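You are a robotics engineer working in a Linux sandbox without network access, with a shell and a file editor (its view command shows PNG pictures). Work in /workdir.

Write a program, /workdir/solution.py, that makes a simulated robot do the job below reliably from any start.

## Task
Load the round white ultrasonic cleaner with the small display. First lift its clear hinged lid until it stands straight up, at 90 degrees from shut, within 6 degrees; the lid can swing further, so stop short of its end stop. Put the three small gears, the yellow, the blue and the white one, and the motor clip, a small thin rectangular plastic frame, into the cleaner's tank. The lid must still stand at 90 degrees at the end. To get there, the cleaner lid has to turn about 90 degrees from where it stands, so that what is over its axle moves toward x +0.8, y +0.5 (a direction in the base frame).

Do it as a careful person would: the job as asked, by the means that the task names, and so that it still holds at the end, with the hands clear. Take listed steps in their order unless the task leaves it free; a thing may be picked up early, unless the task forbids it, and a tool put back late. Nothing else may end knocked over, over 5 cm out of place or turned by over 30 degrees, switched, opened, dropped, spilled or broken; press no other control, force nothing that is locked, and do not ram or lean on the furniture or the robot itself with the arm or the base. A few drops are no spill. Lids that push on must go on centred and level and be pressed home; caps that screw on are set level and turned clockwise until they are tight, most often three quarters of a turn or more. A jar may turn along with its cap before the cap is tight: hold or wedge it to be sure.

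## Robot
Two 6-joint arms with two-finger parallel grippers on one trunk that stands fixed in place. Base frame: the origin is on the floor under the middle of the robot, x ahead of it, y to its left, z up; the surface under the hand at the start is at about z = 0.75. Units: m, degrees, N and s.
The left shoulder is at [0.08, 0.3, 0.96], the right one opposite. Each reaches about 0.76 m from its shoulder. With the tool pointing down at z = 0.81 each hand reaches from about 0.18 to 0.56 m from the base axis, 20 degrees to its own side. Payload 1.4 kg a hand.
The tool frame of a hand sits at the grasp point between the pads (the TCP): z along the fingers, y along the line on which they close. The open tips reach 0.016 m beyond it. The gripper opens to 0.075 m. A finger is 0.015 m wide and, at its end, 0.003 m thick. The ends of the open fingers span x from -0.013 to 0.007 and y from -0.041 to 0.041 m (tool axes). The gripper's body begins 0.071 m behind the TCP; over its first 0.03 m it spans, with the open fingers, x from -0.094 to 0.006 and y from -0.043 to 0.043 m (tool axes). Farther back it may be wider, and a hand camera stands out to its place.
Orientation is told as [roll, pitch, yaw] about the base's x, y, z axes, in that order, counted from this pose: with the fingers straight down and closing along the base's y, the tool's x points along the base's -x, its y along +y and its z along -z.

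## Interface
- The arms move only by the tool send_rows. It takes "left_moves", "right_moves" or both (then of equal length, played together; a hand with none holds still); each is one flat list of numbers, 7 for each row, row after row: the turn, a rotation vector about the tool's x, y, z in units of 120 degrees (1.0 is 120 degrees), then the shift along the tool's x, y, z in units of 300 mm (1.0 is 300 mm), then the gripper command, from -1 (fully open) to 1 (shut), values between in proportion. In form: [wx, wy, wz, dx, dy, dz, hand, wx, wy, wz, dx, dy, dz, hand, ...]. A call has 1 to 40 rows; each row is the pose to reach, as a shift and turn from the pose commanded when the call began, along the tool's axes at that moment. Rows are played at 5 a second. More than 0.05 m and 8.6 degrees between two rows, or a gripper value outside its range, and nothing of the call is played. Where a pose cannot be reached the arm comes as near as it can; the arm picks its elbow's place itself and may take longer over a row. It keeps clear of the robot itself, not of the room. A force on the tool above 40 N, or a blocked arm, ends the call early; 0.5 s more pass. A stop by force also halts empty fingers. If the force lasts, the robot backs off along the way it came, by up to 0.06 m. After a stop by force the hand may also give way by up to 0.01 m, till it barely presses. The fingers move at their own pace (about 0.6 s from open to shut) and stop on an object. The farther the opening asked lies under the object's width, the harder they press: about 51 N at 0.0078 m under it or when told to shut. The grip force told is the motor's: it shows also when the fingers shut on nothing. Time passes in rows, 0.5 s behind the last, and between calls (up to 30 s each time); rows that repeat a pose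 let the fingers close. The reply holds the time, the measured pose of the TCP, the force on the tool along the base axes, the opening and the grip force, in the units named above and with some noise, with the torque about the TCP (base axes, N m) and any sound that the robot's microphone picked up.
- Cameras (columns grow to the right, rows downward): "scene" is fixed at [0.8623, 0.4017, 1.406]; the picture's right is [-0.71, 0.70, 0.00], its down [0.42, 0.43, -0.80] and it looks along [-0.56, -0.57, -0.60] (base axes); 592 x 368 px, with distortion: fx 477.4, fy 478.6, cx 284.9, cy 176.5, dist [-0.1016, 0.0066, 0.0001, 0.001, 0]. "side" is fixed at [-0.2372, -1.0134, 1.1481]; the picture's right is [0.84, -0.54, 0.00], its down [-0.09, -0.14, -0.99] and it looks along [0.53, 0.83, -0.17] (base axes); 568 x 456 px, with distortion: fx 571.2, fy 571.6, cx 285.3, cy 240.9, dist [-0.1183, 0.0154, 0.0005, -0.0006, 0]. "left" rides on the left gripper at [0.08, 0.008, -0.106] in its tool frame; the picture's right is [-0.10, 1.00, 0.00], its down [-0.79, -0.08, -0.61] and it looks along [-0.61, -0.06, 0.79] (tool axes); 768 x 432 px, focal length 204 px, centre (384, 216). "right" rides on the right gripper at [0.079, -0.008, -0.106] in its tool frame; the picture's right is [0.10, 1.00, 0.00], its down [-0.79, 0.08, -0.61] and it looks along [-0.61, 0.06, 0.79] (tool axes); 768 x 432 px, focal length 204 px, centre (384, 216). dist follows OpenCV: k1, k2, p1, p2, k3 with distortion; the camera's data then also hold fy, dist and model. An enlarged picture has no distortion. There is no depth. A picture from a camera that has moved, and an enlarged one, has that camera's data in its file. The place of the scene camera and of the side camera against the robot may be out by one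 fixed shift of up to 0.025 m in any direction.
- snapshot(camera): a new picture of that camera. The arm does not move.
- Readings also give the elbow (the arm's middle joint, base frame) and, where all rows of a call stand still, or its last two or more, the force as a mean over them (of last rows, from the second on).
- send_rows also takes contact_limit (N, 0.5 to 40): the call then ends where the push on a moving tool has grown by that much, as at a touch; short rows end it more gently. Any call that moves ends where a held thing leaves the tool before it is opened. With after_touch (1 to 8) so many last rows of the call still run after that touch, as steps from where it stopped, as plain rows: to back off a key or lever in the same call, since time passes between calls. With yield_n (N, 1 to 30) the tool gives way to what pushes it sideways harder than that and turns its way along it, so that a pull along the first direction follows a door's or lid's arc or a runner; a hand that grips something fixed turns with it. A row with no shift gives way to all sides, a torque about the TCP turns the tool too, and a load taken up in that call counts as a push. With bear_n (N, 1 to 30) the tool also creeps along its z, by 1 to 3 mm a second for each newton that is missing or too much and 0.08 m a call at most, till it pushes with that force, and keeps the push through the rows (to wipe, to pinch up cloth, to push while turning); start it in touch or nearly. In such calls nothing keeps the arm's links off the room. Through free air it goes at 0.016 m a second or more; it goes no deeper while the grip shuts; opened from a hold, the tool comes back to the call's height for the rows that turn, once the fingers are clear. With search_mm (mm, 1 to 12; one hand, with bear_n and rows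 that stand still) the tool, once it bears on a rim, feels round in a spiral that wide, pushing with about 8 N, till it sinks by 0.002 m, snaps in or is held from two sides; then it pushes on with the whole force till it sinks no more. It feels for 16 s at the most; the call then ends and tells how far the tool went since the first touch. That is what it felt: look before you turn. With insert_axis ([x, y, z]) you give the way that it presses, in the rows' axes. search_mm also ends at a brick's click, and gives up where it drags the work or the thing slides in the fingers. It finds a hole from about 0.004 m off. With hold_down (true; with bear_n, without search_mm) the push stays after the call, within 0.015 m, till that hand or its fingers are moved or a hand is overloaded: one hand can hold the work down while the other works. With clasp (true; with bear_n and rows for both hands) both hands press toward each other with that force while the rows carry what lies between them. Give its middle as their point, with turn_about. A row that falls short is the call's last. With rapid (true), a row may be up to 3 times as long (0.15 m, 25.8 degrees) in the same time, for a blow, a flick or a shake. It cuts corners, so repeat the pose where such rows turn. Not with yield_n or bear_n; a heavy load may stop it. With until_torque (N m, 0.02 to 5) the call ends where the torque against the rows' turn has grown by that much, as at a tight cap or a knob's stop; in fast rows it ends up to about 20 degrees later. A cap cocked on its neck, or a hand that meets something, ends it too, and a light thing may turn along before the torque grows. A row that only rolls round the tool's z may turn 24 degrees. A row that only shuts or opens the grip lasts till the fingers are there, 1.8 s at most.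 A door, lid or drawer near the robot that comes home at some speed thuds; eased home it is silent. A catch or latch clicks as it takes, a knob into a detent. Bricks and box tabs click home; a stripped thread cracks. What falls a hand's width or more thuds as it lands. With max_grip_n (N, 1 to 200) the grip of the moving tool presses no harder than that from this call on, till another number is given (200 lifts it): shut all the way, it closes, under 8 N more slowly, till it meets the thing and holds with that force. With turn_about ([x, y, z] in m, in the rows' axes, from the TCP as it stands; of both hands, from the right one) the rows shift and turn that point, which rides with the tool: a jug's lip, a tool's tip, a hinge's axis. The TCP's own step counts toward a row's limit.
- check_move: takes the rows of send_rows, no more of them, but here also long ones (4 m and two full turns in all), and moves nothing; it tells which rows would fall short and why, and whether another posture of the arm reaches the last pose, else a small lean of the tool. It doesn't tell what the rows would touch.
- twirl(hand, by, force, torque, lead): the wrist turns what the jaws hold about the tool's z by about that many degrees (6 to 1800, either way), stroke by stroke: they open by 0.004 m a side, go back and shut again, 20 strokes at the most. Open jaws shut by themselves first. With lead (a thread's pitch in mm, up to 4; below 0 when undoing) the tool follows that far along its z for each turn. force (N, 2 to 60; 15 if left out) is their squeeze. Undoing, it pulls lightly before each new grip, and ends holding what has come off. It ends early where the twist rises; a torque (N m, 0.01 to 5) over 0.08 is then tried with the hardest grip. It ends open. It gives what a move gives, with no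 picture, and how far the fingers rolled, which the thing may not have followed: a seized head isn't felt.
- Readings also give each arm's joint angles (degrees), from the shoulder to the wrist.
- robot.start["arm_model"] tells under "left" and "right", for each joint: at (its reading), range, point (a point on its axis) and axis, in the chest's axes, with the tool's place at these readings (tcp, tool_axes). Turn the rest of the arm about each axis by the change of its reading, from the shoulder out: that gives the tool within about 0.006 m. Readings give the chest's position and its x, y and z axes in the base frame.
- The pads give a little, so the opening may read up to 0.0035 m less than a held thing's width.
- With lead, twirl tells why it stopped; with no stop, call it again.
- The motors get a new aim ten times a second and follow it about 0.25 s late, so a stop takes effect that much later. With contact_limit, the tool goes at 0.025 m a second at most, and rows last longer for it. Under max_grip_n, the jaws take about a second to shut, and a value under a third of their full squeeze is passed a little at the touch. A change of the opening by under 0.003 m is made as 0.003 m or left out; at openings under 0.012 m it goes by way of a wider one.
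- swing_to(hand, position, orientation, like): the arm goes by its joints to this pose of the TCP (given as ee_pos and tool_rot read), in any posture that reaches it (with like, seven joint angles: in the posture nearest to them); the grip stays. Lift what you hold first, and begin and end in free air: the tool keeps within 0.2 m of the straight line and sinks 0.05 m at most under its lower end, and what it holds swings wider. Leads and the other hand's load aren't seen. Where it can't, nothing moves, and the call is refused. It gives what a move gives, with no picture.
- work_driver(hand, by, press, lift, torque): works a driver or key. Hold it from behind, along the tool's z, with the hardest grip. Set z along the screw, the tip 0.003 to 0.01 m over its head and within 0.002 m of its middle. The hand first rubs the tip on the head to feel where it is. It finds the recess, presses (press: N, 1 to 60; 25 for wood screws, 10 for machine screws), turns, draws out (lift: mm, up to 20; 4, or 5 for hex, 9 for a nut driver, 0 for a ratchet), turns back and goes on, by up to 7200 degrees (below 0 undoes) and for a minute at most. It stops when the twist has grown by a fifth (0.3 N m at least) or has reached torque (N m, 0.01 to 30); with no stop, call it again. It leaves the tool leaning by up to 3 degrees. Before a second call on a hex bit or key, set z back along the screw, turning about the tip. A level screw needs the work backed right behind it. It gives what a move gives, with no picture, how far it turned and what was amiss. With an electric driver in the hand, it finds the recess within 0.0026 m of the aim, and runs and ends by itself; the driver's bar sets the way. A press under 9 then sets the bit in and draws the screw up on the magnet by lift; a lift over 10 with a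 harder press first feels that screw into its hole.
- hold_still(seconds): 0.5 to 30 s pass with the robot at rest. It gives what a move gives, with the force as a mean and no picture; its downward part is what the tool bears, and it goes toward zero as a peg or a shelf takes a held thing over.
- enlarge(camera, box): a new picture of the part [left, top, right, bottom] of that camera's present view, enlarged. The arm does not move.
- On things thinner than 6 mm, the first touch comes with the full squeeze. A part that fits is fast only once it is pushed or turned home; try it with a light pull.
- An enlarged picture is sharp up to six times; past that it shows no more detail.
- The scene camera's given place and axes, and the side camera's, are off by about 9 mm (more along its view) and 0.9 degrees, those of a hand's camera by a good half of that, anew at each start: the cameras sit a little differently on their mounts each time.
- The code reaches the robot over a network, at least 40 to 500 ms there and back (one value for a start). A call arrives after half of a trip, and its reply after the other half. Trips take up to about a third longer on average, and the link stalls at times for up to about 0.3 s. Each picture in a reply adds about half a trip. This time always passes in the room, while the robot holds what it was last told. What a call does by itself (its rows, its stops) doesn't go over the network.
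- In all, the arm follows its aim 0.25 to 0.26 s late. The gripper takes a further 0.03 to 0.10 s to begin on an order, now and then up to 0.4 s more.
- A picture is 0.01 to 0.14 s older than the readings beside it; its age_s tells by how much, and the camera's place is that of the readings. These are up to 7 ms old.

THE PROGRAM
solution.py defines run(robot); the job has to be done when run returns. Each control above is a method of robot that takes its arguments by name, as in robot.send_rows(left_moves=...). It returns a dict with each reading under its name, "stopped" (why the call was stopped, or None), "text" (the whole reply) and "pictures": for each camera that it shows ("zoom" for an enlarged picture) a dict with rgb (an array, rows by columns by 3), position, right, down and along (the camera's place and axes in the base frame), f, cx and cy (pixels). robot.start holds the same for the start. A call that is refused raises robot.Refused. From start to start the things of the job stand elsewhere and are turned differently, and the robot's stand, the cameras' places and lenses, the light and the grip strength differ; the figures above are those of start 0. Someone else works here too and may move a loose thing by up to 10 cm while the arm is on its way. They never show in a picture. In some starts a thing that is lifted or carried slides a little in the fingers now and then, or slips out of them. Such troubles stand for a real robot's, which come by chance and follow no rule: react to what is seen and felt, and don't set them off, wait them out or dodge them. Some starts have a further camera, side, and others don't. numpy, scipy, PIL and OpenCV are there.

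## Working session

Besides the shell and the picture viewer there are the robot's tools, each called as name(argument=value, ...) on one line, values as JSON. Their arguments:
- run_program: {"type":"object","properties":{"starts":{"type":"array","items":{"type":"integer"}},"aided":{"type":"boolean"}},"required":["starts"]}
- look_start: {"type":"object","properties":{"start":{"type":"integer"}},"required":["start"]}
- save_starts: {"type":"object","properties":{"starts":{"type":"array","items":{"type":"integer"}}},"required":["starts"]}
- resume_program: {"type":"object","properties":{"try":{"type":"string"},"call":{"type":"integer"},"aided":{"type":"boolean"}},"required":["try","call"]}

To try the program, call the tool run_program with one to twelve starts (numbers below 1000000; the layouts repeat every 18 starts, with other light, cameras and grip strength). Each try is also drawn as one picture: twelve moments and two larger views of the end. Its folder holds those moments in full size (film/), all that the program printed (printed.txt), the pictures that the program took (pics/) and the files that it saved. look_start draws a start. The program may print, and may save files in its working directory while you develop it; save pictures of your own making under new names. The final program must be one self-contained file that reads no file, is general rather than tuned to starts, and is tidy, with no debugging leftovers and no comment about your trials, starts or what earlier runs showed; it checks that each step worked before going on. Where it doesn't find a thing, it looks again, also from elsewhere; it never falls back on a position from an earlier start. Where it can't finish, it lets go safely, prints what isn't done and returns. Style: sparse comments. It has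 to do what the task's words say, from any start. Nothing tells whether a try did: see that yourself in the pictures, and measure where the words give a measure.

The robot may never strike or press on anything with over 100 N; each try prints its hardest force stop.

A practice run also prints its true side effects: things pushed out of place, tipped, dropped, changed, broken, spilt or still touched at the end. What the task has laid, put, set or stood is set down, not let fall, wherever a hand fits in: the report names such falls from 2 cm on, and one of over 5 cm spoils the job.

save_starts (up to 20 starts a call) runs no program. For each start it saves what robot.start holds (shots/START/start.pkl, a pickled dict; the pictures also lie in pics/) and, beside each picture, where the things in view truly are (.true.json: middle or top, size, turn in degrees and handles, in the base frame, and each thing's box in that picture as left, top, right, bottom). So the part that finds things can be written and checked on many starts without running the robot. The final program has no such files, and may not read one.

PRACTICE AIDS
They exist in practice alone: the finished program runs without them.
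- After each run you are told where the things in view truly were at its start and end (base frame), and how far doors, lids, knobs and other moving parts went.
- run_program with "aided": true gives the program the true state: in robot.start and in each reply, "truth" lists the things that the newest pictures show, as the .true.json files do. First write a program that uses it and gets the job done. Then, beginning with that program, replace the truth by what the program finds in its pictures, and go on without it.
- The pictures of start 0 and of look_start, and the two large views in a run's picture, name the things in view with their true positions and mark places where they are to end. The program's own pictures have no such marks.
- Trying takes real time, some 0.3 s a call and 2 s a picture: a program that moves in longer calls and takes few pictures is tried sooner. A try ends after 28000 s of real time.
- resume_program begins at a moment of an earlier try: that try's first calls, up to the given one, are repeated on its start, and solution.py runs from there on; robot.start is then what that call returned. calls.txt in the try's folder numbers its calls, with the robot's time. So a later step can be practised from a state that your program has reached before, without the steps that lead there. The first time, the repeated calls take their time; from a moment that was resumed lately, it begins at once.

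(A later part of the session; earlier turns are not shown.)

```bash
cd /workdir && cat src/i_job.py
```

```text
UPRIGHT, LID_SLACK = 90.0, 3.5
# Poses of the right hand for a first look round: x, y, z, the tilt away from the arm's base, and the roll.
ROUND = [(0.33, -0.30, 0.93, 0, 0), (0.30, -0.17, 0.95, 0, -8), (0.35, -0.03, 0.94, 5, -33), (0.40, -0.08, 0.92, 0, 47),
         (0.48, -0.16, 0.93, 12, -8), (0.58, -0.17, 0.905, 27, 55), (0.61, -0.24, 0.895, 30, 0), (0.40, -0.24, 0.90, 0, -60)]


def steep(toward):
    return 3 * (np.minimum(toward[:, 2], 0.93) - 0.93)


def oblique(toward):
    return -3 * np.abs(toward[:, 2] - 0.82)


def overhead(toward):
    return 6 * (toward[:, 2] - 1)


class Scout:
    """Moves the cameras and keeps what they have seen."""

    def __init__(self, robot):
        self.arms = [Arm(robot, side) for side in ("right", "left")]
        self.room = Room(self.arms)
        self.calibration = Calibration([arm.model for arm in self.arms])
        self.pictures, self.hints, self.doubts, self.last_seen = [], [], [], {}
        self.cleaner_lost, self.fallen, self.around_load = True, set(), np.False_

    def travel(self, arm, goal, opening=None):
        for other in self.arms:
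            if other is not arm:
                self.park(other)
        arm.follow(self.room.route(arm, goal), 0.03 if len(arm.load) else 0.04, opening)

    def park(self, arm):
        if np.abs(arm.q - arm.chain.home).max() > 0.1:
            arm.follow(self.room.route(arm, arm.chain.home), 0.04)

    def note(self, picture):
        """Use a wide picture to calibrate the arm and to learn where parts may lie."""
        picture.view.update()
        self.calibration.add(picture)
        for hint in glimpses(picture, picture.view.place + 0.2 * picture.view.axes[:, 2], 0.25):
            hint.score += 0.3 * self.has_landed(hint)
            self.hints.append(hint)
        self.pictures.append(picture)

    def has_landed(self, hint):
        """Whether this may be a part that has fallen, lying where earlier pictures show bare table."""
        spot = plane_grid(hint.place, 0.004, 0.002, TABLE)
        return hint.name in self.fallen and sum(p.sample(p.wood, spot).min() > 0.9 for p in self.pictures) >= 2

    def look(self, arm):
        picture = arm.look(WIDE)
        self.note(picture)
        arm.view = picture.view
        return picture

    def survey(self, arm):
        """Look round from fixed poses, which also calibrates the arm."""
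        if arm.view:
            return
        mirror, pictures = np.sign(-arm.chain.points[0, 1]), [arm.look(WIDE)]
        for x, y, z, tilt, roll in ROUND:
            p = np.array([x, mirror * y, z])
            rot = attitude(heading(p - arm.chain.points[0]), tilt) @ turn(np.radians(-mirror * roll) * UP)
            q, reached = arm.reach(p, rot)
            if reached and self.room.gap(arm, q) > 0.02:
                self.travel(arm, q, OPEN)
                pictures.append(arm.look(WIDE))
        arm.model.wood, arm.model.tips_seen = wood_colour(pictures, self.pictures), find_fingertips(pictures)
        self.calibration.adjust()
        for picture in pictures:
            self.note(picture)
        self.calibration.fix_frame()
        arm.view = pictures[-1].view

    def view(self, target, radius, distance, merit=steep, avoid=()):
        """Bring a camera to where it sees a ball well, and take a wide picture. Gives the arm."""
        offers = [(*self.room.viewpoint(arm, target, radius, distance, merit, avoid), arm) for arm in self.arms[:1]]
        if offers[0][0] < -2.8:
            score, q = self.room.viewpoint(self.arms[1], target, radius, distance, merit, avoid)
            offers.append((score - 1, q, self.arms[1]))
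        score, q, arm = max(offers, key=lambda offer: offer[0])
        if not np.isfinite(score):
            raise NoView("no place to look from")
        self.survey(arm)
        self.travel(arm, q)
        self.look(arm)
        return arm

    def find_cleaner(self):
        """Find the cleaner from all pictures so far or, once it has been moved, from new ones."""
        known, first = self.room.cleaner, 0
        if known:
            first = len(self.pictures)
            for _ in range(4):
                self.view(known.middle, 0.15, 0.3, oblique, [picture.view.place for picture in self.pictures[first:]])
        for arm in self.arms:
            self.survey(arm)
            for spot in band_spots(self.pictures[first:]):
                cleaner, close = Cleaner(spot, known.angle if known else 0.0), []
                if cleaner.fit(self.pictures[first:]) < 4:
                    continue
                self.room.cleaner = cleaner
                for _ in range(2):
                    eyes = [picture.view.place for picture in close]
                    close.append(self.view(spot, 0.1, 0.24, oblique, eyes).look_at(spot, 0.1))
                cleaner.fit(self.pictures[first:] + close)
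                if any(cleaner.shift_seen(picture) is not None for picture in close):
                    self.cleaner_lost = False
                    return
        self.room.cleaner = known
        raise NoView("the cleaner is not to be seen")

    def cleaner_shift(self, arm):
        """What to add to a place at the cleaner to get the hand there, from a new look."""
        cleaner = self.room.cleaner
        shift = cleaner.shift_seen(self.look(arm))
        if shift is None:
            self.cleaner_lost = True
            raise Trouble("the cleaner is not where it was")
        return shift - arm.drift(cleaner.middle)

    def measure_lid(self):
        """Correct the lid's angle by where its tab is seen against the cleaner's body."""
        cleaner, eyes = self.room.cleaner, []
        origin, axes = cleaner.lid_frame(cleaner.angle)
        scores = 0.5 * (np.abs(LID_ANGLES - cleaner.angle) < 10)

        def merit(toward):
            return steep(toward) - 2 * np.abs(np.abs(toward @ cleaner.axes[:, 0]) - 0.45)
        for _ in range(5):
            eyes.append(self.view(origin + axes @ TAB_GRIP, 0.05, 0.17, merit, eyes).view.place)
            shift = cleaner.shift_seen(self.pictures[-1])
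            if shift is not None:
                scores = scores + cleaner.lid_scores(self.pictures[-1], shift)
                best = LID_ANGLES[scores.argmax()]
                if scores.max() > max(1.5, scores[np.abs(LID_ANGLES - best) > 5].max() + 0.4):
                    cleaner.angle = best
                    return
        if scores.max() <= 0.5:
            self.cleaner_lost = True
            raise Trouble("the cleaner is not where it was")

    def likeliest(self, name):
        """The place with the most and best glimpses of a part, and their weight."""
        hints = [hint for hint in self.hints if hint.name == name]
        if not hints:
            return None, 0
        places, weights = np.array([hint.place for hint in hints]), np.array([hint.score for hint in hints]) ** 6
        support = (np.linalg.norm(places[:, None] - places, axis=-1) < 0.008) * weights
        total = support.sum(1) * [0.1 ** len(self.looks_in_vain(name, place)) for place in places]
        return np.average(places, 0, support[total.argmax()]), total.max()

    def looks_in_vain(self, name, spot):
        return [eye for part, place, eye in self.doubts if part == name and np.linalg.norm(place - spot) < 0.015]

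    def expect(self, name, place):
        self.last_seen[name] = place
        self.hints.append(Sighting(name, place * [1, 1, 0] + TABLE * UP, 1))

    def forget(self, spot):
        self.hints = [hint for hint in self.hints if np.linalg.norm(hint.place - spot) > 0.012]

    def unsettle(self, part):
        """Drop what is known of a part that is about to be touched."""
        self.forget(part.place)
        self.doubts = [doubt for doubt in self.doubts if doubt[0] != part.name]

    def confirm(self, arm, name, spot):
        """The part, if an enlarged picture shows it near a spot on the table, and whether the spot is bare."""
        picture = arm.look_at(spot, 0.045 if name == CLIP else 0.04)
        shapes = [shape for shape in glimpses(picture, spot, 0.045) if shape.name == name]
        shapes = sorted((s for s in shapes if np.linalg.norm(s.place - spot) < 0.025), key=lambda s: -s.score)
        for centre, half in [(spot, 0.015)] + [(shape.place, 0.006) for shape in shapes[:1]]:
            part = locate(picture, name, centre, half)
            shape = max([s.score for s in shapes if np.linalg.norm(s.place - part.place) < 0.005], default=0)
            if part.score + shape > (1.35 if name == CLIP else 1.0):
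                break
        else:
            part = next(filter(self.has_landed, shapes), None)
        if part:
            part.picture, self.last_seen[name] = picture, part.place
            part.tumbled = name in self.fallen and (part in shapes or part.score < 0.5)
            return part, False
        bare = picture.sample(picture.wood, plane_grid(spot, 0.014 if name == CLIP else 0.008, 0.001, TABLE)).mean() > 0.93
        if bare:
            self.forget(spot)
        return None, bare

    def find(self, name):
        """Look at likely places, and from new standpoints, till the part is confirmed on the table."""
        centre = self.last_seen.get(name, self.room.cleaner.middle) * [1, 1, 0] + TABLE * UP
        grid, bare = bare_table(self.pictures)
        places = grid[10::28, 10::28][ndimage.maximum_filter(bare, 21)[10::28, 10::28]]
        places = [centre] + sorted(places, key=lambda place: np.linalg.norm(place - centre))
        for _ in range(28):
            spot, weight = self.likeliest(name)
            if weight < 0.08 and places:
                with suppress(NoView):
                    self.view(places.pop(0), 0.12, 0.24)
            elif weight > 0.004:
                eye = spot + UP
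                with suppress(NoView):
                    arm = self.view(spot, 0.04, 0.18, steep, self.looks_in_vain(name, spot))
                    part, eye = self.confirm(arm, name, spot)[0], arm.view.place
                    if part:
                        return part
                self.doubts.append((name, spot, eye))
        raise NoView("the " + name + " is not to be seen")

    def find_in_tank(self, let_go):
        """Where something new lies in the tank; for a part let go in it, anything right below counts."""
        cleaner, eyes = self.room.cleaner, []
        inside = np.linalg.norm((let_go - cleaner.middle)[:2]) < MOUTH and let_go[2] < cleaner.middle[2] + 0.04
        for _ in range(2):
            picture = self.view(cleaner.floor, 0.05, 0.22, overhead, eyes).look_at(cleaner.floor, 0.055)
            eyes.append(picture.view.place)
            grid, covered = covering(picture, cleaner.floor)
            below = inside & (np.linalg.norm((grid - let_go)[..., :2], axis=-1) < 0.015)
            for new in (patches(covered & ~self.around_load), patches(covered & below)):
                if new.sum() * TANK_STEP ** 2 > 50e-6:
                    self.around_load |= ndimage.binary_dilation(patches(covered), iterations=4)
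                    return grid[new].mean(0)
        return None


class Job:
    """The steps of the job, each checked and tried again where it fails."""

    def __init__(self, robot):
        self.robot, self.scout = robot, Scout(robot)
        self.arms, self.room = self.scout.arms, self.scout.room
        self.loader, self.picked, self.missed, self.let_go, self.in_tank = self.arms[0], None, [], {}, {}

    def approach(self, plan, opening=None):
        self.scout.survey(plan.arm)
        self.scout.travel(plan.arm, plan.arm.reach(plan.p + plan.away, plan.rot)[0], opening)
        plan.arm.way_out = plan

    def withdraw(self, arm):
        """Go back up the line that the hand came down."""
        plan = arm.way_out
        if not len(arm.load) and arm.asked < plan.opening:
            arm.set_jaws(plan.opening, 4)
        arm.go(plan.p + plan.away, plan.rot, 0.02)
        arm.way_out = None

    def swing_lid(self, arm, steps):
        """Pinch the lid's tab by its sides and take it along its arc."""
        cleaner = self.room.cleaner
        plan = tab_plan(arm, *lid_poses(cleaner, *steps[0]))
        self.approach(plan, TAB_OPENING)
        shift = self.scout.cleaner_shift(arm)
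        arm.close_in(plan.p + shift, plan.rot, 0.5 * plan.away, [0.002, 0.003, 0.002])
        arm.set_jaws(0, 7, max_grip_n=5)
        if abs(arm.opening - 2 * TAB[1, 1]) > 0.005:
            raise Trouble("the fingers missed the lid's tab")

        def pinch_angle():
            p, rot = arm.pose()
            return cleaner.angle_of(p + rot @ PAD - shift)
        offset = pinch_angle() - cleaner.angle
        shares = np.linspace(0, len(steps) - 1, 4 * len(steps))[1:]
        fine = np.stack([np.interp(shares, np.arange(len(steps)), column) for column in steps.T], 1)
        p, rot = map(np.array, zip(*(lid_poses(cleaner, *step) for step in fine + [offset, 0, 0, 0])))
        try:
            arm.follow(arm.reach(p + shift, rot)[0], 0.008)
            short = UPRIGHT - (pinch_angle() - offset)
            if abs(short) > 1:
                arm.go(lid_poses(cleaner, *fine[-1] + [offset + 0.7 * short, 0, 0, 0])[0] + shift, rot[-1], 0.008)
        finally:
            cleaner.angle, arm.way_out = pinch_angle() - offset, tab_plan(arm, *arm.pose())
        self.withdraw(arm)

    def raise_lid(self):
        """Measure the lid and swing it till it stands upright."""
        cleaner = self.room.cleaner
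        for swings_left in (2, 1, 0):
            if cleaner.angle > 0:
                self.scout.measure_lid()
            if abs(cleaner.angle - UPRIGHT) < LID_SLACK or not swings_left:
                break
            cost, steps, arm = *plan_lid(self.room, self.arms[0], UPRIGHT), self.arms[0]
            if cost > 6:
                other_cost, other_steps = plan_lid(self.room, self.arms[1], UPRIGHT)
                if other_cost < cost - 5:
                    steps, arm = other_steps, self.arms[1]
            if steps is None:
                raise Trouble("the lid is out of reach")
            self.swing_lid(arm, steps)
        if abs(cleaner.angle - UPRIGHT) >= LID_SLACK:
            raise Trouble(f"the lid stands at {cleaner.angle:.0f} degrees")

    def choose_grasp(self, part):
        """The best grasp, if need be after more looks at what stands round the part."""
        fresh = [self.scout.pictures[-1], part.picture]
        for looks_left in (2, 1, 0):
            clutter = Clutter(part, self.scout.pictures, fresh, self.room.cleaner)
            plan = plan_grasp(self.room, self.loader, part, clutter, failed=self.missed)
            if plan is None or plan.gap < -0.004 or (plan.gap < 0 and not looks_left):
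                other = plan_grasp(self.room, self.other(self.loader), part, clutter, failed=self.missed)
                plan = max(filter(None, [plan, other]), key=lambda plan: plan.gap, default=None)
            if plan is None or plan.gap > 0.004 or not looks_left:
                break
            arm = self.scout.view(part.place, 0.04, 0.18, steep, [picture.view.place for picture in fresh[::2]])
            seen = self.scout.confirm(arm, part.name, part.place)[0]
            fresh += [self.scout.pictures[-1], seen.picture] if seen else []
        if plan is None or plan.gap < -0.004:
            raise Trouble("the " + part.name + " is out of reach")
        return plan

    def other(self, arm):
        return self.arms[arm is self.arms[0]]

    def pick(self, part):
        """Pinch a part and lift it. Gives the plan that was followed."""
        plan = self.choose_grasp(part)
        arm = plan.arm
        self.approach(plan, plan.opening)
        if plan.tilt < 40:
            arm.go(plan.p + np.interp(plan.tilt, [15, 45], [0.4, 1]) * plan.away, plan.rot, 0.025)
        self.scout.look(arm)
        seen, bare = self.scout.confirm(arm, part.name, part.place)
        shift = (seen or part).place - part.place
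        if bare or np.linalg.norm(shift) > 0.006:
            raise Trouble("the " + part.name + " has been moved")
        plan.p += shift - arm.drift(plan.p)
        self.scout.unsettle(part)
        self.missed.append(plan)
        arm.close_in(plan.p, plan.rot, 0.2 * plan.away, [0.0025, 0.003, 0.0015], press=0.005)
        arm.set_jaws(0, 7, max_grip_n=12)
        if not part.fills(arm.opening, plan.rot[:, 1]):
            self.withdraw(arm)
            self.scout.look(arm)
            raise Trouble("the fingers missed the " + part.name)
        arm.load, self.picked, self.missed = (part.corners() + shift - plan.p) @ plan.rot, (part.name, plan), []
        self.withdraw(arm)
        return plan

    def set_down(self, name, plan, shift):
        """Lower the load along the plan's line and let it go."""
        arm = plan.arm
        arm.go(plan.p + shift + 0.3 * plan.away, plan.rot, 0.015)
        arm.close_in(plan.p + shift, plan.rot, 0.2 * plan.away, [0.005, 0.005, 0.005])
        self.let_go[name], arm.load = plan.p + plan.rot @ arm.load.mean(0), NOTHING
        self.withdraw(arm)

    def lay_on_table(self, name, plan):
        plan.opening = plan.arm.opening + RELEASE
        self.approach(plan)
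        self.set_down(name, plan, 0.001 * UP)
        self.scout.expect(name, self.let_go.pop(name))

    def load(self, name):
        """Bring a part into the tank, by way of the other hand if the one that reaches it cannot."""
        for _ in range(2):
            grasp = self.pick(self.scout.find(name))
            arm = grasp.arm
            plan = plan_placing(self.room, arm, arm.opening, arm.load, grasp.rot, self.in_tank.values())
            if plan:
                self.approach(plan)
                return self.set_down(name, plan, self.scout.cleaner_shift(arm))
            self.loader, plan = self.other(arm), plan_handover(self.room, arm, name, grasp.tilt, self.scout.pictures)
            if plan is None:
                break
            self.lay_on_table(name, plan)
        raise Trouble("the tank is out of reach")

    def is_in_tank(self, name):
        """Whether a part that has left the fingers near the tank is seen in it."""
        if name not in self.let_go or np.linalg.norm((self.let_go[name] - self.room.cleaner.middle)[:2]) > 0.12:
            return False
        place = self.scout.find_in_tank(self.let_go[name])
        if place is not None:
            self.in_tank[name] = Sighting(name, place, 0)
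        return place is not None

    def fetch(self, name):
        if not self.is_in_tank(name):
            self.load(name)
            if not self.is_in_tank(name):
                raise Trouble("the " + name + " is not seen in the tank")

    def recover(self):
        """After a failed step, get the hands back into free air, and empty."""
        for arm in self.arms:
            if len(arm.load):
                load, arm.load = arm.load, NOTHING
                arm.set_jaws(0, 5)
                arm.load = load if arm.opening > 0.01 else NOTHING
                if not len(arm.load):
                    name = self.picked[0]
                    self.let_go[name] = self.scout.last_seen[name] = arm.pose()[0]
                    self.scout.fallen.add(name)
            if arm.way_out:
                self.withdraw(arm)
            if not arm.in_step:
                arm.regain_step()
            if len(arm.load):
                self.lay_on_table(*self.picked)

    def attempt(self, step, *arguments):
        """Do a step, anew if it fails. Gives what kept it from being done, or None."""
        patience = 8
        while patience > 0:
            try:
                if self.scout.cleaner_lost:
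                    self.scout.find_cleaner()
                return step(*arguments)
            except (Trouble, self.robot.Refused) as error:
                trouble, patience = str(error), patience - (4 if isinstance(error, NoView) else 1)
            for _ in range(3):
                with suppress(Trouble, self.robot.Refused):
                    self.recover()
                    break
        return trouble

    def run(self):
        """Gives what is not done."""
        trouble = self.attempt(self.raise_lid)
        undone = {"opening the lid": trouble, "loading the tank": trouble and "the lid is not open"}
        if not trouble:
            undone = {"loading the " + name: self.attempt(self.fetch, name) for name in PARTS}
            undone["keeping the lid upright"] = self.attempt(self.raise_lid)
        for arm in self.arms:
            with suppress(Trouble, self.robot.Refused):
                self.scout.park(arm)
        return {step: trouble for step, trouble in undone.items() if trouble}


def run(robot):
    for step, trouble in Job(robot).run().items():
        print(f"Not done: {step} ({trouble})")
```

```bash
cd /workdir && cat src/e_cleaner.py src/f_parts.py
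```

```text
# The cleaner, measured from the middle of its rim with x toward the lid's tab.
BODY, MOUTH, LID, RIM, DEPTH = 0.066, 0.053, 0.063, 0.088, 0.057
LID_ANGLES = np.arange(0, 108, 0.5)
BAND = (-0.0154, -0.0084)
PIVOT = np.array([-0.069, 0, 0.003])
TAB = np.array([[0.0597, -0.0127, 0.001], [0.0762, 0.0127, 0.005]])
HINGE = np.array([[-0.073, -0.013, 0.001], [-0.055, 0.013, 0.006]])
DISPLAY = np.array([[0.0747, -0.0363, -0.052], [0.095, 0.0055, -0.052]])
PANEL = np.array([[0.05, -0.047, -RIM], [0.103, 0.044, -0.049]])


def outline(corners, eye, count=8):
    """Points round a flat box as it is seen from eye, and the outward directions across the view."""
    middle, half = corners.mean(0), (corners[1] - corners[0]) / 2
    out = np.repeat([[1, 0, 0], [-1, 0, 0], [0, 1, 0], [0, -1, 0]], count, 0)
    edge = np.cross(UP, out)
    points = middle + half * (out + edge * np.tile(np.linspace(-0.8, 0.8, count), 4)[:, None])
    across = unit(np.cross(edge, points - eye))
    across *= np.where((across * out).sum(1, keepdims=True) < 0, -1, 1)
    return points + half * UP * np.sign(across), across


def contrast(picture, points, across, width, full=0.5):
    """How much lighter the picture is on the side that across points to, from -1 to 1."""
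    light, dark = (picture.sample(picture.shade, points + side * width * across) for side in (1, -1))
    return np.tanh((light - dark) / full)


def band_spots(pictures):
    """The likeliest places of the cleaner, by its dark band, best first."""
    step = 0.003
    grid = plane_grid((0.5, 0), 0.45, step, TABLE + RIM + np.mean(BAND))
    i, j = np.indices(grid.shape[:2], dtype=np.float32)
    votes = 0
    for p in pictures:
        below, band, above = (p.sample(p.shade, grid + z * UP) for z in (-0.008, 0, 0.008))
        ridge = np.nan_to_num(np.clip(np.minimum(below, above) - band, -0.1, 0.4))
        facing = np.arctan2(p.view.place[1] - grid[..., 1], p.view.place[0] - grid[..., 0])
        angles = (np.float32(facing + a) for a in np.radians(np.arange(-60, 61, 5)))
        seen = sum(cv2.remap(ridge, j + BODY / step * np.sin(a), i + BODY / step * np.cos(a), cv2.INTER_LINEAR)
                   for a in angles)
        votes = votes + np.maximum(seen / 25, 0) ** 2
    peaks = (votes == ndimage.maximum_filter(votes, 21)) & (votes > max(0.015, 0.4 * votes.max()))
    return grid[peaks][np.argsort(-votes[peaks])][:3]


class Cleaner:
    """The cleaner's pose and its lid's angle, fitted to edges in pictures."""

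    def __init__(self, spot, angle):
        self.pose = np.array([spot[0], spot[1], TABLE + RIM, 0, 0, 0])
        self.angle = angle

    @staticmethod
    def axes_of(pose):
        return turn(pose[..., 3:] * [1, 1, 0]) @ turn(pose[..., 3:] * UP)

    @property
    def middle(self):
        return self.pose[:3]

    @property
    def axes(self):
        return self.axes_of(self.pose)

    def lid_frame(self, angle):
        """Origin and axes that carry the shut lid's measures to this angle."""
        swing = turn(np.radians(angle)[..., None] * [0, -1, 0])
        return self.middle + (PIVOT - swing @ PIVOT) @ self.axes.T, self.axes @ swing

    @property
    def floor(self):
        return self.middle - DEPTH * self.axes[:, 2]

    def angle_of(self, point):
        """The angle at which the lid's plane passes through a point."""
        x, _, z = (point - self.middle) @ self.axes - PIVOT
        return np.degrees(np.arctan2(z, x))

    def edges(self, picture, fittings):
        """The edges that a picture should show: points, directions across, and whether their sign is known."""
        eye = (picture.view.place - self.middle) @ self.axes
        ring = along(np.arange(0, 360, 5))
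        near = ring[ring @ eye > BODY + 0.015]
        edges = [(near * BODY + z * UP, 0 * near + side * UP, True) for z, side in zip(BAND, (-1, 1))]
        edges.append((ring * MOUTH, 0.7 * ring, False))
        if fittings:
            points, across = outline(DISPLAY, eye, 12)
            to_eye = (eye - points) / (eye - points)[:, 2:]
            sight = points[:, None] + to_eye[:, None] * np.linspace(0, -DISPLAY[0, 2], 8)[:, None]
            seen = np.linalg.norm(sight[..., :2], axis=-1).min(1) > BODY + 0.002
            edges.append((points[seen], across[seen], True))
            if self.angle < 1:
                edges += [(*outline(corners, eye), True) for corners in (TAB, HINGE)]
        return [edge for edge in edges if len(edge[0])]

    def scorer(self, pictures, widths, fittings=True):
        """A function that tells how well poses near the present one agree with the pictures."""
        expected = [(picture, edge) for picture in pictures for edge in self.edges(picture, fittings)]

        def score(poses):
            axes, total = self.axes_of(poses).swapaxes(1, 2), 0
            for picture, (points, across, signed) in expected:
                for width in widths:
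                    seen = contrast(picture, poses[:, None, :3] + points @ axes, across @ axes, width)
                    total = total + np.nansum(seen - 0.15 if signed else 0.5 * np.abs(seen) - 0.1, 1)
            return total / len(widths) - 0.5 * ((poses[:, 3:5] / 0.03) ** 2).sum(1)
        return score

    def fit(self, pictures):
        """Find the pose from a rough place. Gives the score for each picture."""
        for widths, size in (((0.002, 0.004), 0.003), ((0.0007, 0.002), 0.001), ((0.0006, 0.0015), 0.0005)):
            self.pose = climb(self.scorer(pictures, widths, False), self.pose, size * np.array([1, 1, 1, 10, 10, 0]))[0]
        yaws, scores = np.radians(np.arange(0, 360, 10)), []
        for yaw in yaws:
            self.pose[5] = yaw
            poses = self.pose + np.radians(np.arange(-5, 5.0))[:, None] * np.eye(6)[5]
            scores.append(self.scorer(pictures, (0.001, 0.002))(poses).max())
        self.pose[5] = yaws[np.argmax(scores)]
        self.pose, score = climb(self.scorer(pictures, (0.0008, 0.002)), self.pose, [0] * 5 + [0.06], 8, 50)
        return score / len(pictures)

    def shift_seen(self, picture):
        """How far off its place a picture shows the cleaner, or None if it is not there."""
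        score = self.scorer([picture], (0.0008, 0.002))

        def plausible(poses):
            return score(poses) - ((poses - self.pose) ** 2).sum(1) / 0.0025 ** 2
        pose, total = climb(plausible, self.pose, [0.003] * 3 + [0] * 3, 14, 200)
        return (pose - self.pose)[:3] if total > 4 else None

    def lid_scores(self, picture, shift):
        """How well a picture shows the lid's dark tab at each of the lid's angles."""
        aside, scores = shift + np.linspace(-0.005, 0.005, 11)[:, None, None] * self.axes[:, 1], []
        for origin, axes in zip(*self.lid_frame(LID_ANGLES)):
            points, across = outline(TAB, (picture.view.place - shift - origin) @ axes)
            seen = contrast(picture, aside + origin + points @ axes.T, across @ axes.T, 0.0012, 0.4)
            sides = np.nan_to_num(seen).reshape(len(aside), 4, -1).mean(2)
            scores.append((sides.mean(1) + sides.min(1)).max())
        return np.array(scores)

    def distance(self, points, lid=True):
        """Signed distance of points from the cleaner."""
        local = (points - self.middle) @ self.axes
        r, z = np.hypot(local[..., 0], local[..., 1]), local[..., 2]
        wall = np.maximum(r - BODY, MOUTH + 0.05 * np.minimum(z, 0) - r)
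        gaps = [corner_distance(wall, z), corner_distance(r - BODY, z + DEPTH), box_distance(local, PANEL),
                box_distance(local, HINGE)]
        if lid:
            gaps.append(self.lid_distance(points, self.angle))
        return np.min(gaps, 0)

    def lid_distance(self, points, angle, tab=True):
        origin, axes = self.lid_frame(angle)
        local = (points - origin[..., None, :]) @ axes
        disc = corner_distance(np.hypot(local[..., 0], local[..., 1]) - LID, np.abs(local[..., 2] - 0.0035) - 0.0035)
        return np.minimum(disc, box_distance(local, TAB)) if tab else disc


def corner_distance(*beyond):
    """Signed distance from a solid, given how far points lie beyond each of its square sides."""
    return np.sqrt(sum(np.maximum(b, 0) ** 2 for b in beyond)) + np.minimum(np.max(beyond, 0), 0)


def box_distance(points, corners):
    return corner_distance(*np.moveaxis(np.maximum(corners[0] - points, points - corners[1]), -1, 0))


# For each gear: its teeth, the radius at which they show best, and the range of its green-over-blue tint.
GEARS = {"yellow gear": (31, 0.0084, (-0.17, 1.5)), "blue gear": (26, 0.0073, (-1.8, -0.5)),
         "white gear": (29, 0.0079, (-0.55, -0.24))}
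CLIP = "motor clip"
PARTS = [*GEARS, CLIP]
BARS, CLIP_HALF = np.array([0.0165, 0.012]), np.array([0.0205, 0.016])
DISC_TOP, BAR_TOP, TANK_STEP = 0.003, 0.0045, 0.0005


class Sighting:
    """A part seen in a picture; the clip's yaw is the heading of its long sides."""

    def __init__(self, name, place, score, yaw=0.0):
        self.name, self.place, self.score, self.yaw = name, place, score, yaw
        self.picture, self.tumbled = None, False

    def half_width(self, direction):
        if self.name != CLIP:
            return GEARS[self.name][1] + 0.0006 + 0 * direction[..., 0]
        return np.abs(direction @ along(np.array([self.yaw, self.yaw + 90])).T) @ CLIP_HALF

    def fills(self, opening, direction):
        """Whether jaws that have shut along a direction stand as they do with a full hold on the part."""
        least = CLIP_HALF[1] - 0.001 if self.name == CLIP else GEARS[self.name][1]
        return (0.004 if self.tumbled else 2 * least - 0.0012) < opening < 2 * self.half_width(direction) + 0.003

    def corners(self, margin=0.0):
        """Points that enclose the part."""
        if self.name == CLIP:
            half = np.r_[CLIP_HALF + 2 * margin, 0]
            ring = box(-half, half)[::2] @ turn(np.radians(self.yaw) * UP).T
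        else:
            ring = along(np.arange(0, 360, 45)) * (GEARS[self.name][1] + 0.001 + margin)
        return np.vstack([self.place + ring + z * UP for z in (0, 0.007)])


def offsets(half, step):
    return plane_grid((0, 0), half, step, 0)[..., :2]


def mean_over(image, where):
    return cv2.filter2D(image, -1, np.float32(where / where.sum()))


def frame_kernel(yaw, step, gap, width):
    """Weights that take the mean beside the clip's bars from the mean on them, inside and outside."""
    xy = offsets(0.024 + gap, step) @ along(np.array([yaw, yaw + 90]))[:, :2].T
    beyond = (np.abs(xy) - BARS).max(-1)
    on, inner, outer = (np.exp(-((beyond - d) / width) ** 2) for d in (0, -gap, gap))
    return np.float32(on / on.sum() - inner / inner.sum()), np.float32(on / on.sum() - outer / outer.sum())


def tint_fits(name, tint):
    low, high = GEARS[name][2]
    return np.clip(1 + np.minimum(tint[..., 1] - low, high - tint[..., 1]) / 0.1, 0, 1) * (tint[..., 0] < 0)


def peaks(name, scores, grid, least, yaws=None):
    top = (scores == cv2.dilate(scores, np.ones((25, 25)))) & (scores > least)
    floor = np.array([1, 1, 0])
    return [Sighting(name, grid[i, j] * floor + TABLE * UP, scores[i, j], 0 if yaws is None else yaws[i, j])
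            for i, j in np.argwhere(top)[:20]]


def glimpses(picture, centre, half):
    """Things on the table that have the size, shape and colour of one of the parts."""
    step = 0.001
    grid = plane_grid(centre, half, step, TABLE + DISC_TOP)
    foreign = np.nan_to_num(picture.sample(picture.foreign, grid), nan=0.5)
    tint = picture.sample(picture.tint, grid, 0)
    shade = picture.sample(np.nan_to_num(picture.shade), grid, 0)
    r = np.linalg.norm(offsets(0.015, step), axis=-1)
    disc, core, ring = r < 0.0068, r < 0.005, (r > 0.0115) & (r < 0.0145)
    blob = mean_over(foreign, disc) - mean_over(foreign, ring)
    lighter = mean_over(shade, core) - mean_over(shade, ring)
    found = []
    for name in GEARS:
        bright = np.clip((lighter + (1.0 if name == "blue gear" else 0.35)) / 0.3, 0, 1)
        found += peaks(name, np.float32(blob * bright * tint_fits(name, mean_over(tint, core))), grid, 0.35)
    yaws = np.arange(0, 180, 10)
    kernels = (frame_kernel(yaw, step, 0.0055, 0.0012) for yaw in yaws)
    frames = np.array([np.minimum(*(cv2.filter2D(foreign, -1, k) for k in pair)) for pair in kernels])
    return found + peaks(CLIP, frames.max(0), grid, 0.35, yaws[frames.argmax(0)])


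def toothed(picture, name, centre, half):
    """The place near centre that best shows this gear's teeth and colour."""
    teeth, radius, _ = GEARS[name]
    step = 0.00025
    grid = plane_grid(centre, half + 0.01, step, centre[2] + DISC_TOP)
    shade = picture.sample(picture.shade, grid)
    seen = np.float32(np.isfinite(shade))
    shade = np.nan_to_num(shade)
    shade = seen * np.tanh((shade - cv2.blur(shade, (9, 9)) / (cv2.blur(seen, (9, 9)) + 1e-6)) / 0.2)
    xy = offsets(0.01, step)
    r, angle = np.linalg.norm(xy, axis=-1), np.arctan2(xy[..., 1], xy[..., 0])
    rim = np.exp(-((r - radius) / 0.0005) ** 2)
    waves = (cv2.filter2D(shade, -1, np.float32(rim * wave(teeth * angle) / rim.sum())) for wave in (np.cos, np.sin))
    scores = np.hypot(*waves) * tint_fits(name, mean_over(picture.sample(picture.tint, grid, 0), r < 0.005))
    scores[np.linalg.norm((grid - centre)[..., :2], axis=-1) > half] = 0
    best = np.unravel_index(scores.argmax(), scores.shape)
    return Sighting(name, grid[best] - DISC_TOP * UP, 2.5 * scores[best])


def framed(picture, centre, half):
    """The place near centre that best shows the clip's four bars."""
    step = 0.0005
    grid = plane_grid(centre, half + 0.028, step, centre[2] + BAR_TOP)
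    layers = [picture.sample(picture.shade, grid) / 0.5, picture.sample(picture.tint[..., 1], grid) / 0.3]
    layers = [np.nan_to_num(layer, nan=np.nanmedian(layer)) for layer in layers if np.isfinite(layer).any()]
    best = Sighting(CLIP, centre, 0)
    for yaw in np.arange(0, 180, 4):
        kernels = frame_kernel(yaw, step, 0.0028, 0.0006)
        sides = [[cv2.filter2D(layer, -1, k) for k in kernels] for layer in layers]
        scores = sum((np.maximum(np.minimum(a, b), np.minimum(-a, -b)) for a, b in sides), 0 * grid[..., 0])
        scores[np.linalg.norm((grid - centre)[..., :2], axis=-1) > half] = 0
        if scores.max() > best.score:
            best = Sighting(CLIP, grid[np.unravel_index(scores.argmax(), scores.shape)] - BAR_TOP * UP, scores.max(), yaw)
    return best


def locate(picture, name, centre, half):
    """The best sighting of a part that lies at the height of centre and near it, in an enlarged picture."""
    return framed(picture, centre, half) if name == CLIP else toothed(picture, name, centre, half)


def covering(picture, floor):
    """A grid on the tank's floor, and where edges that run more than one way show that something lies on it."""
    grid = plane_grid(floor, 0.05, TANK_STEP, floor[2] + DISC_TOP)
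    rgb = cv2.GaussianBlur(picture.rgb.astype(np.float32), (0, 0), 1.2)
    rgb[picture.hidden] = np.nan
    dx, dy = np.gradient(np.sqrt(picture.sample(rgb, grid) + 10), axis=(0, 1))
    power = (dx ** 2 + dy ** 2).sum(2)
    full = power + 20 * np.median(np.nan_to_num(power, nan=0.01)) + 0.02
    xx, xy, yy = (cv2.GaussianBlur(np.nan_to_num(v.sum(2) / full), (0, 0), 4) for v in (dx * dx, dx * dy, dy * dy))
    covered = (xx + yy) / 2 - np.hypot((xx - yy) / 2, xy) > 0.07
    return grid, covered & (np.linalg.norm((grid - floor)[..., :2], axis=-1) < 0.048)


def patches(mask):
    """What is left of a mask on the tank's floor without its thin pieces."""
    return ndimage.binary_opening(mask, np.linalg.norm(offsets(0.003, TANK_STEP), axis=-1) < 0.0031)
```

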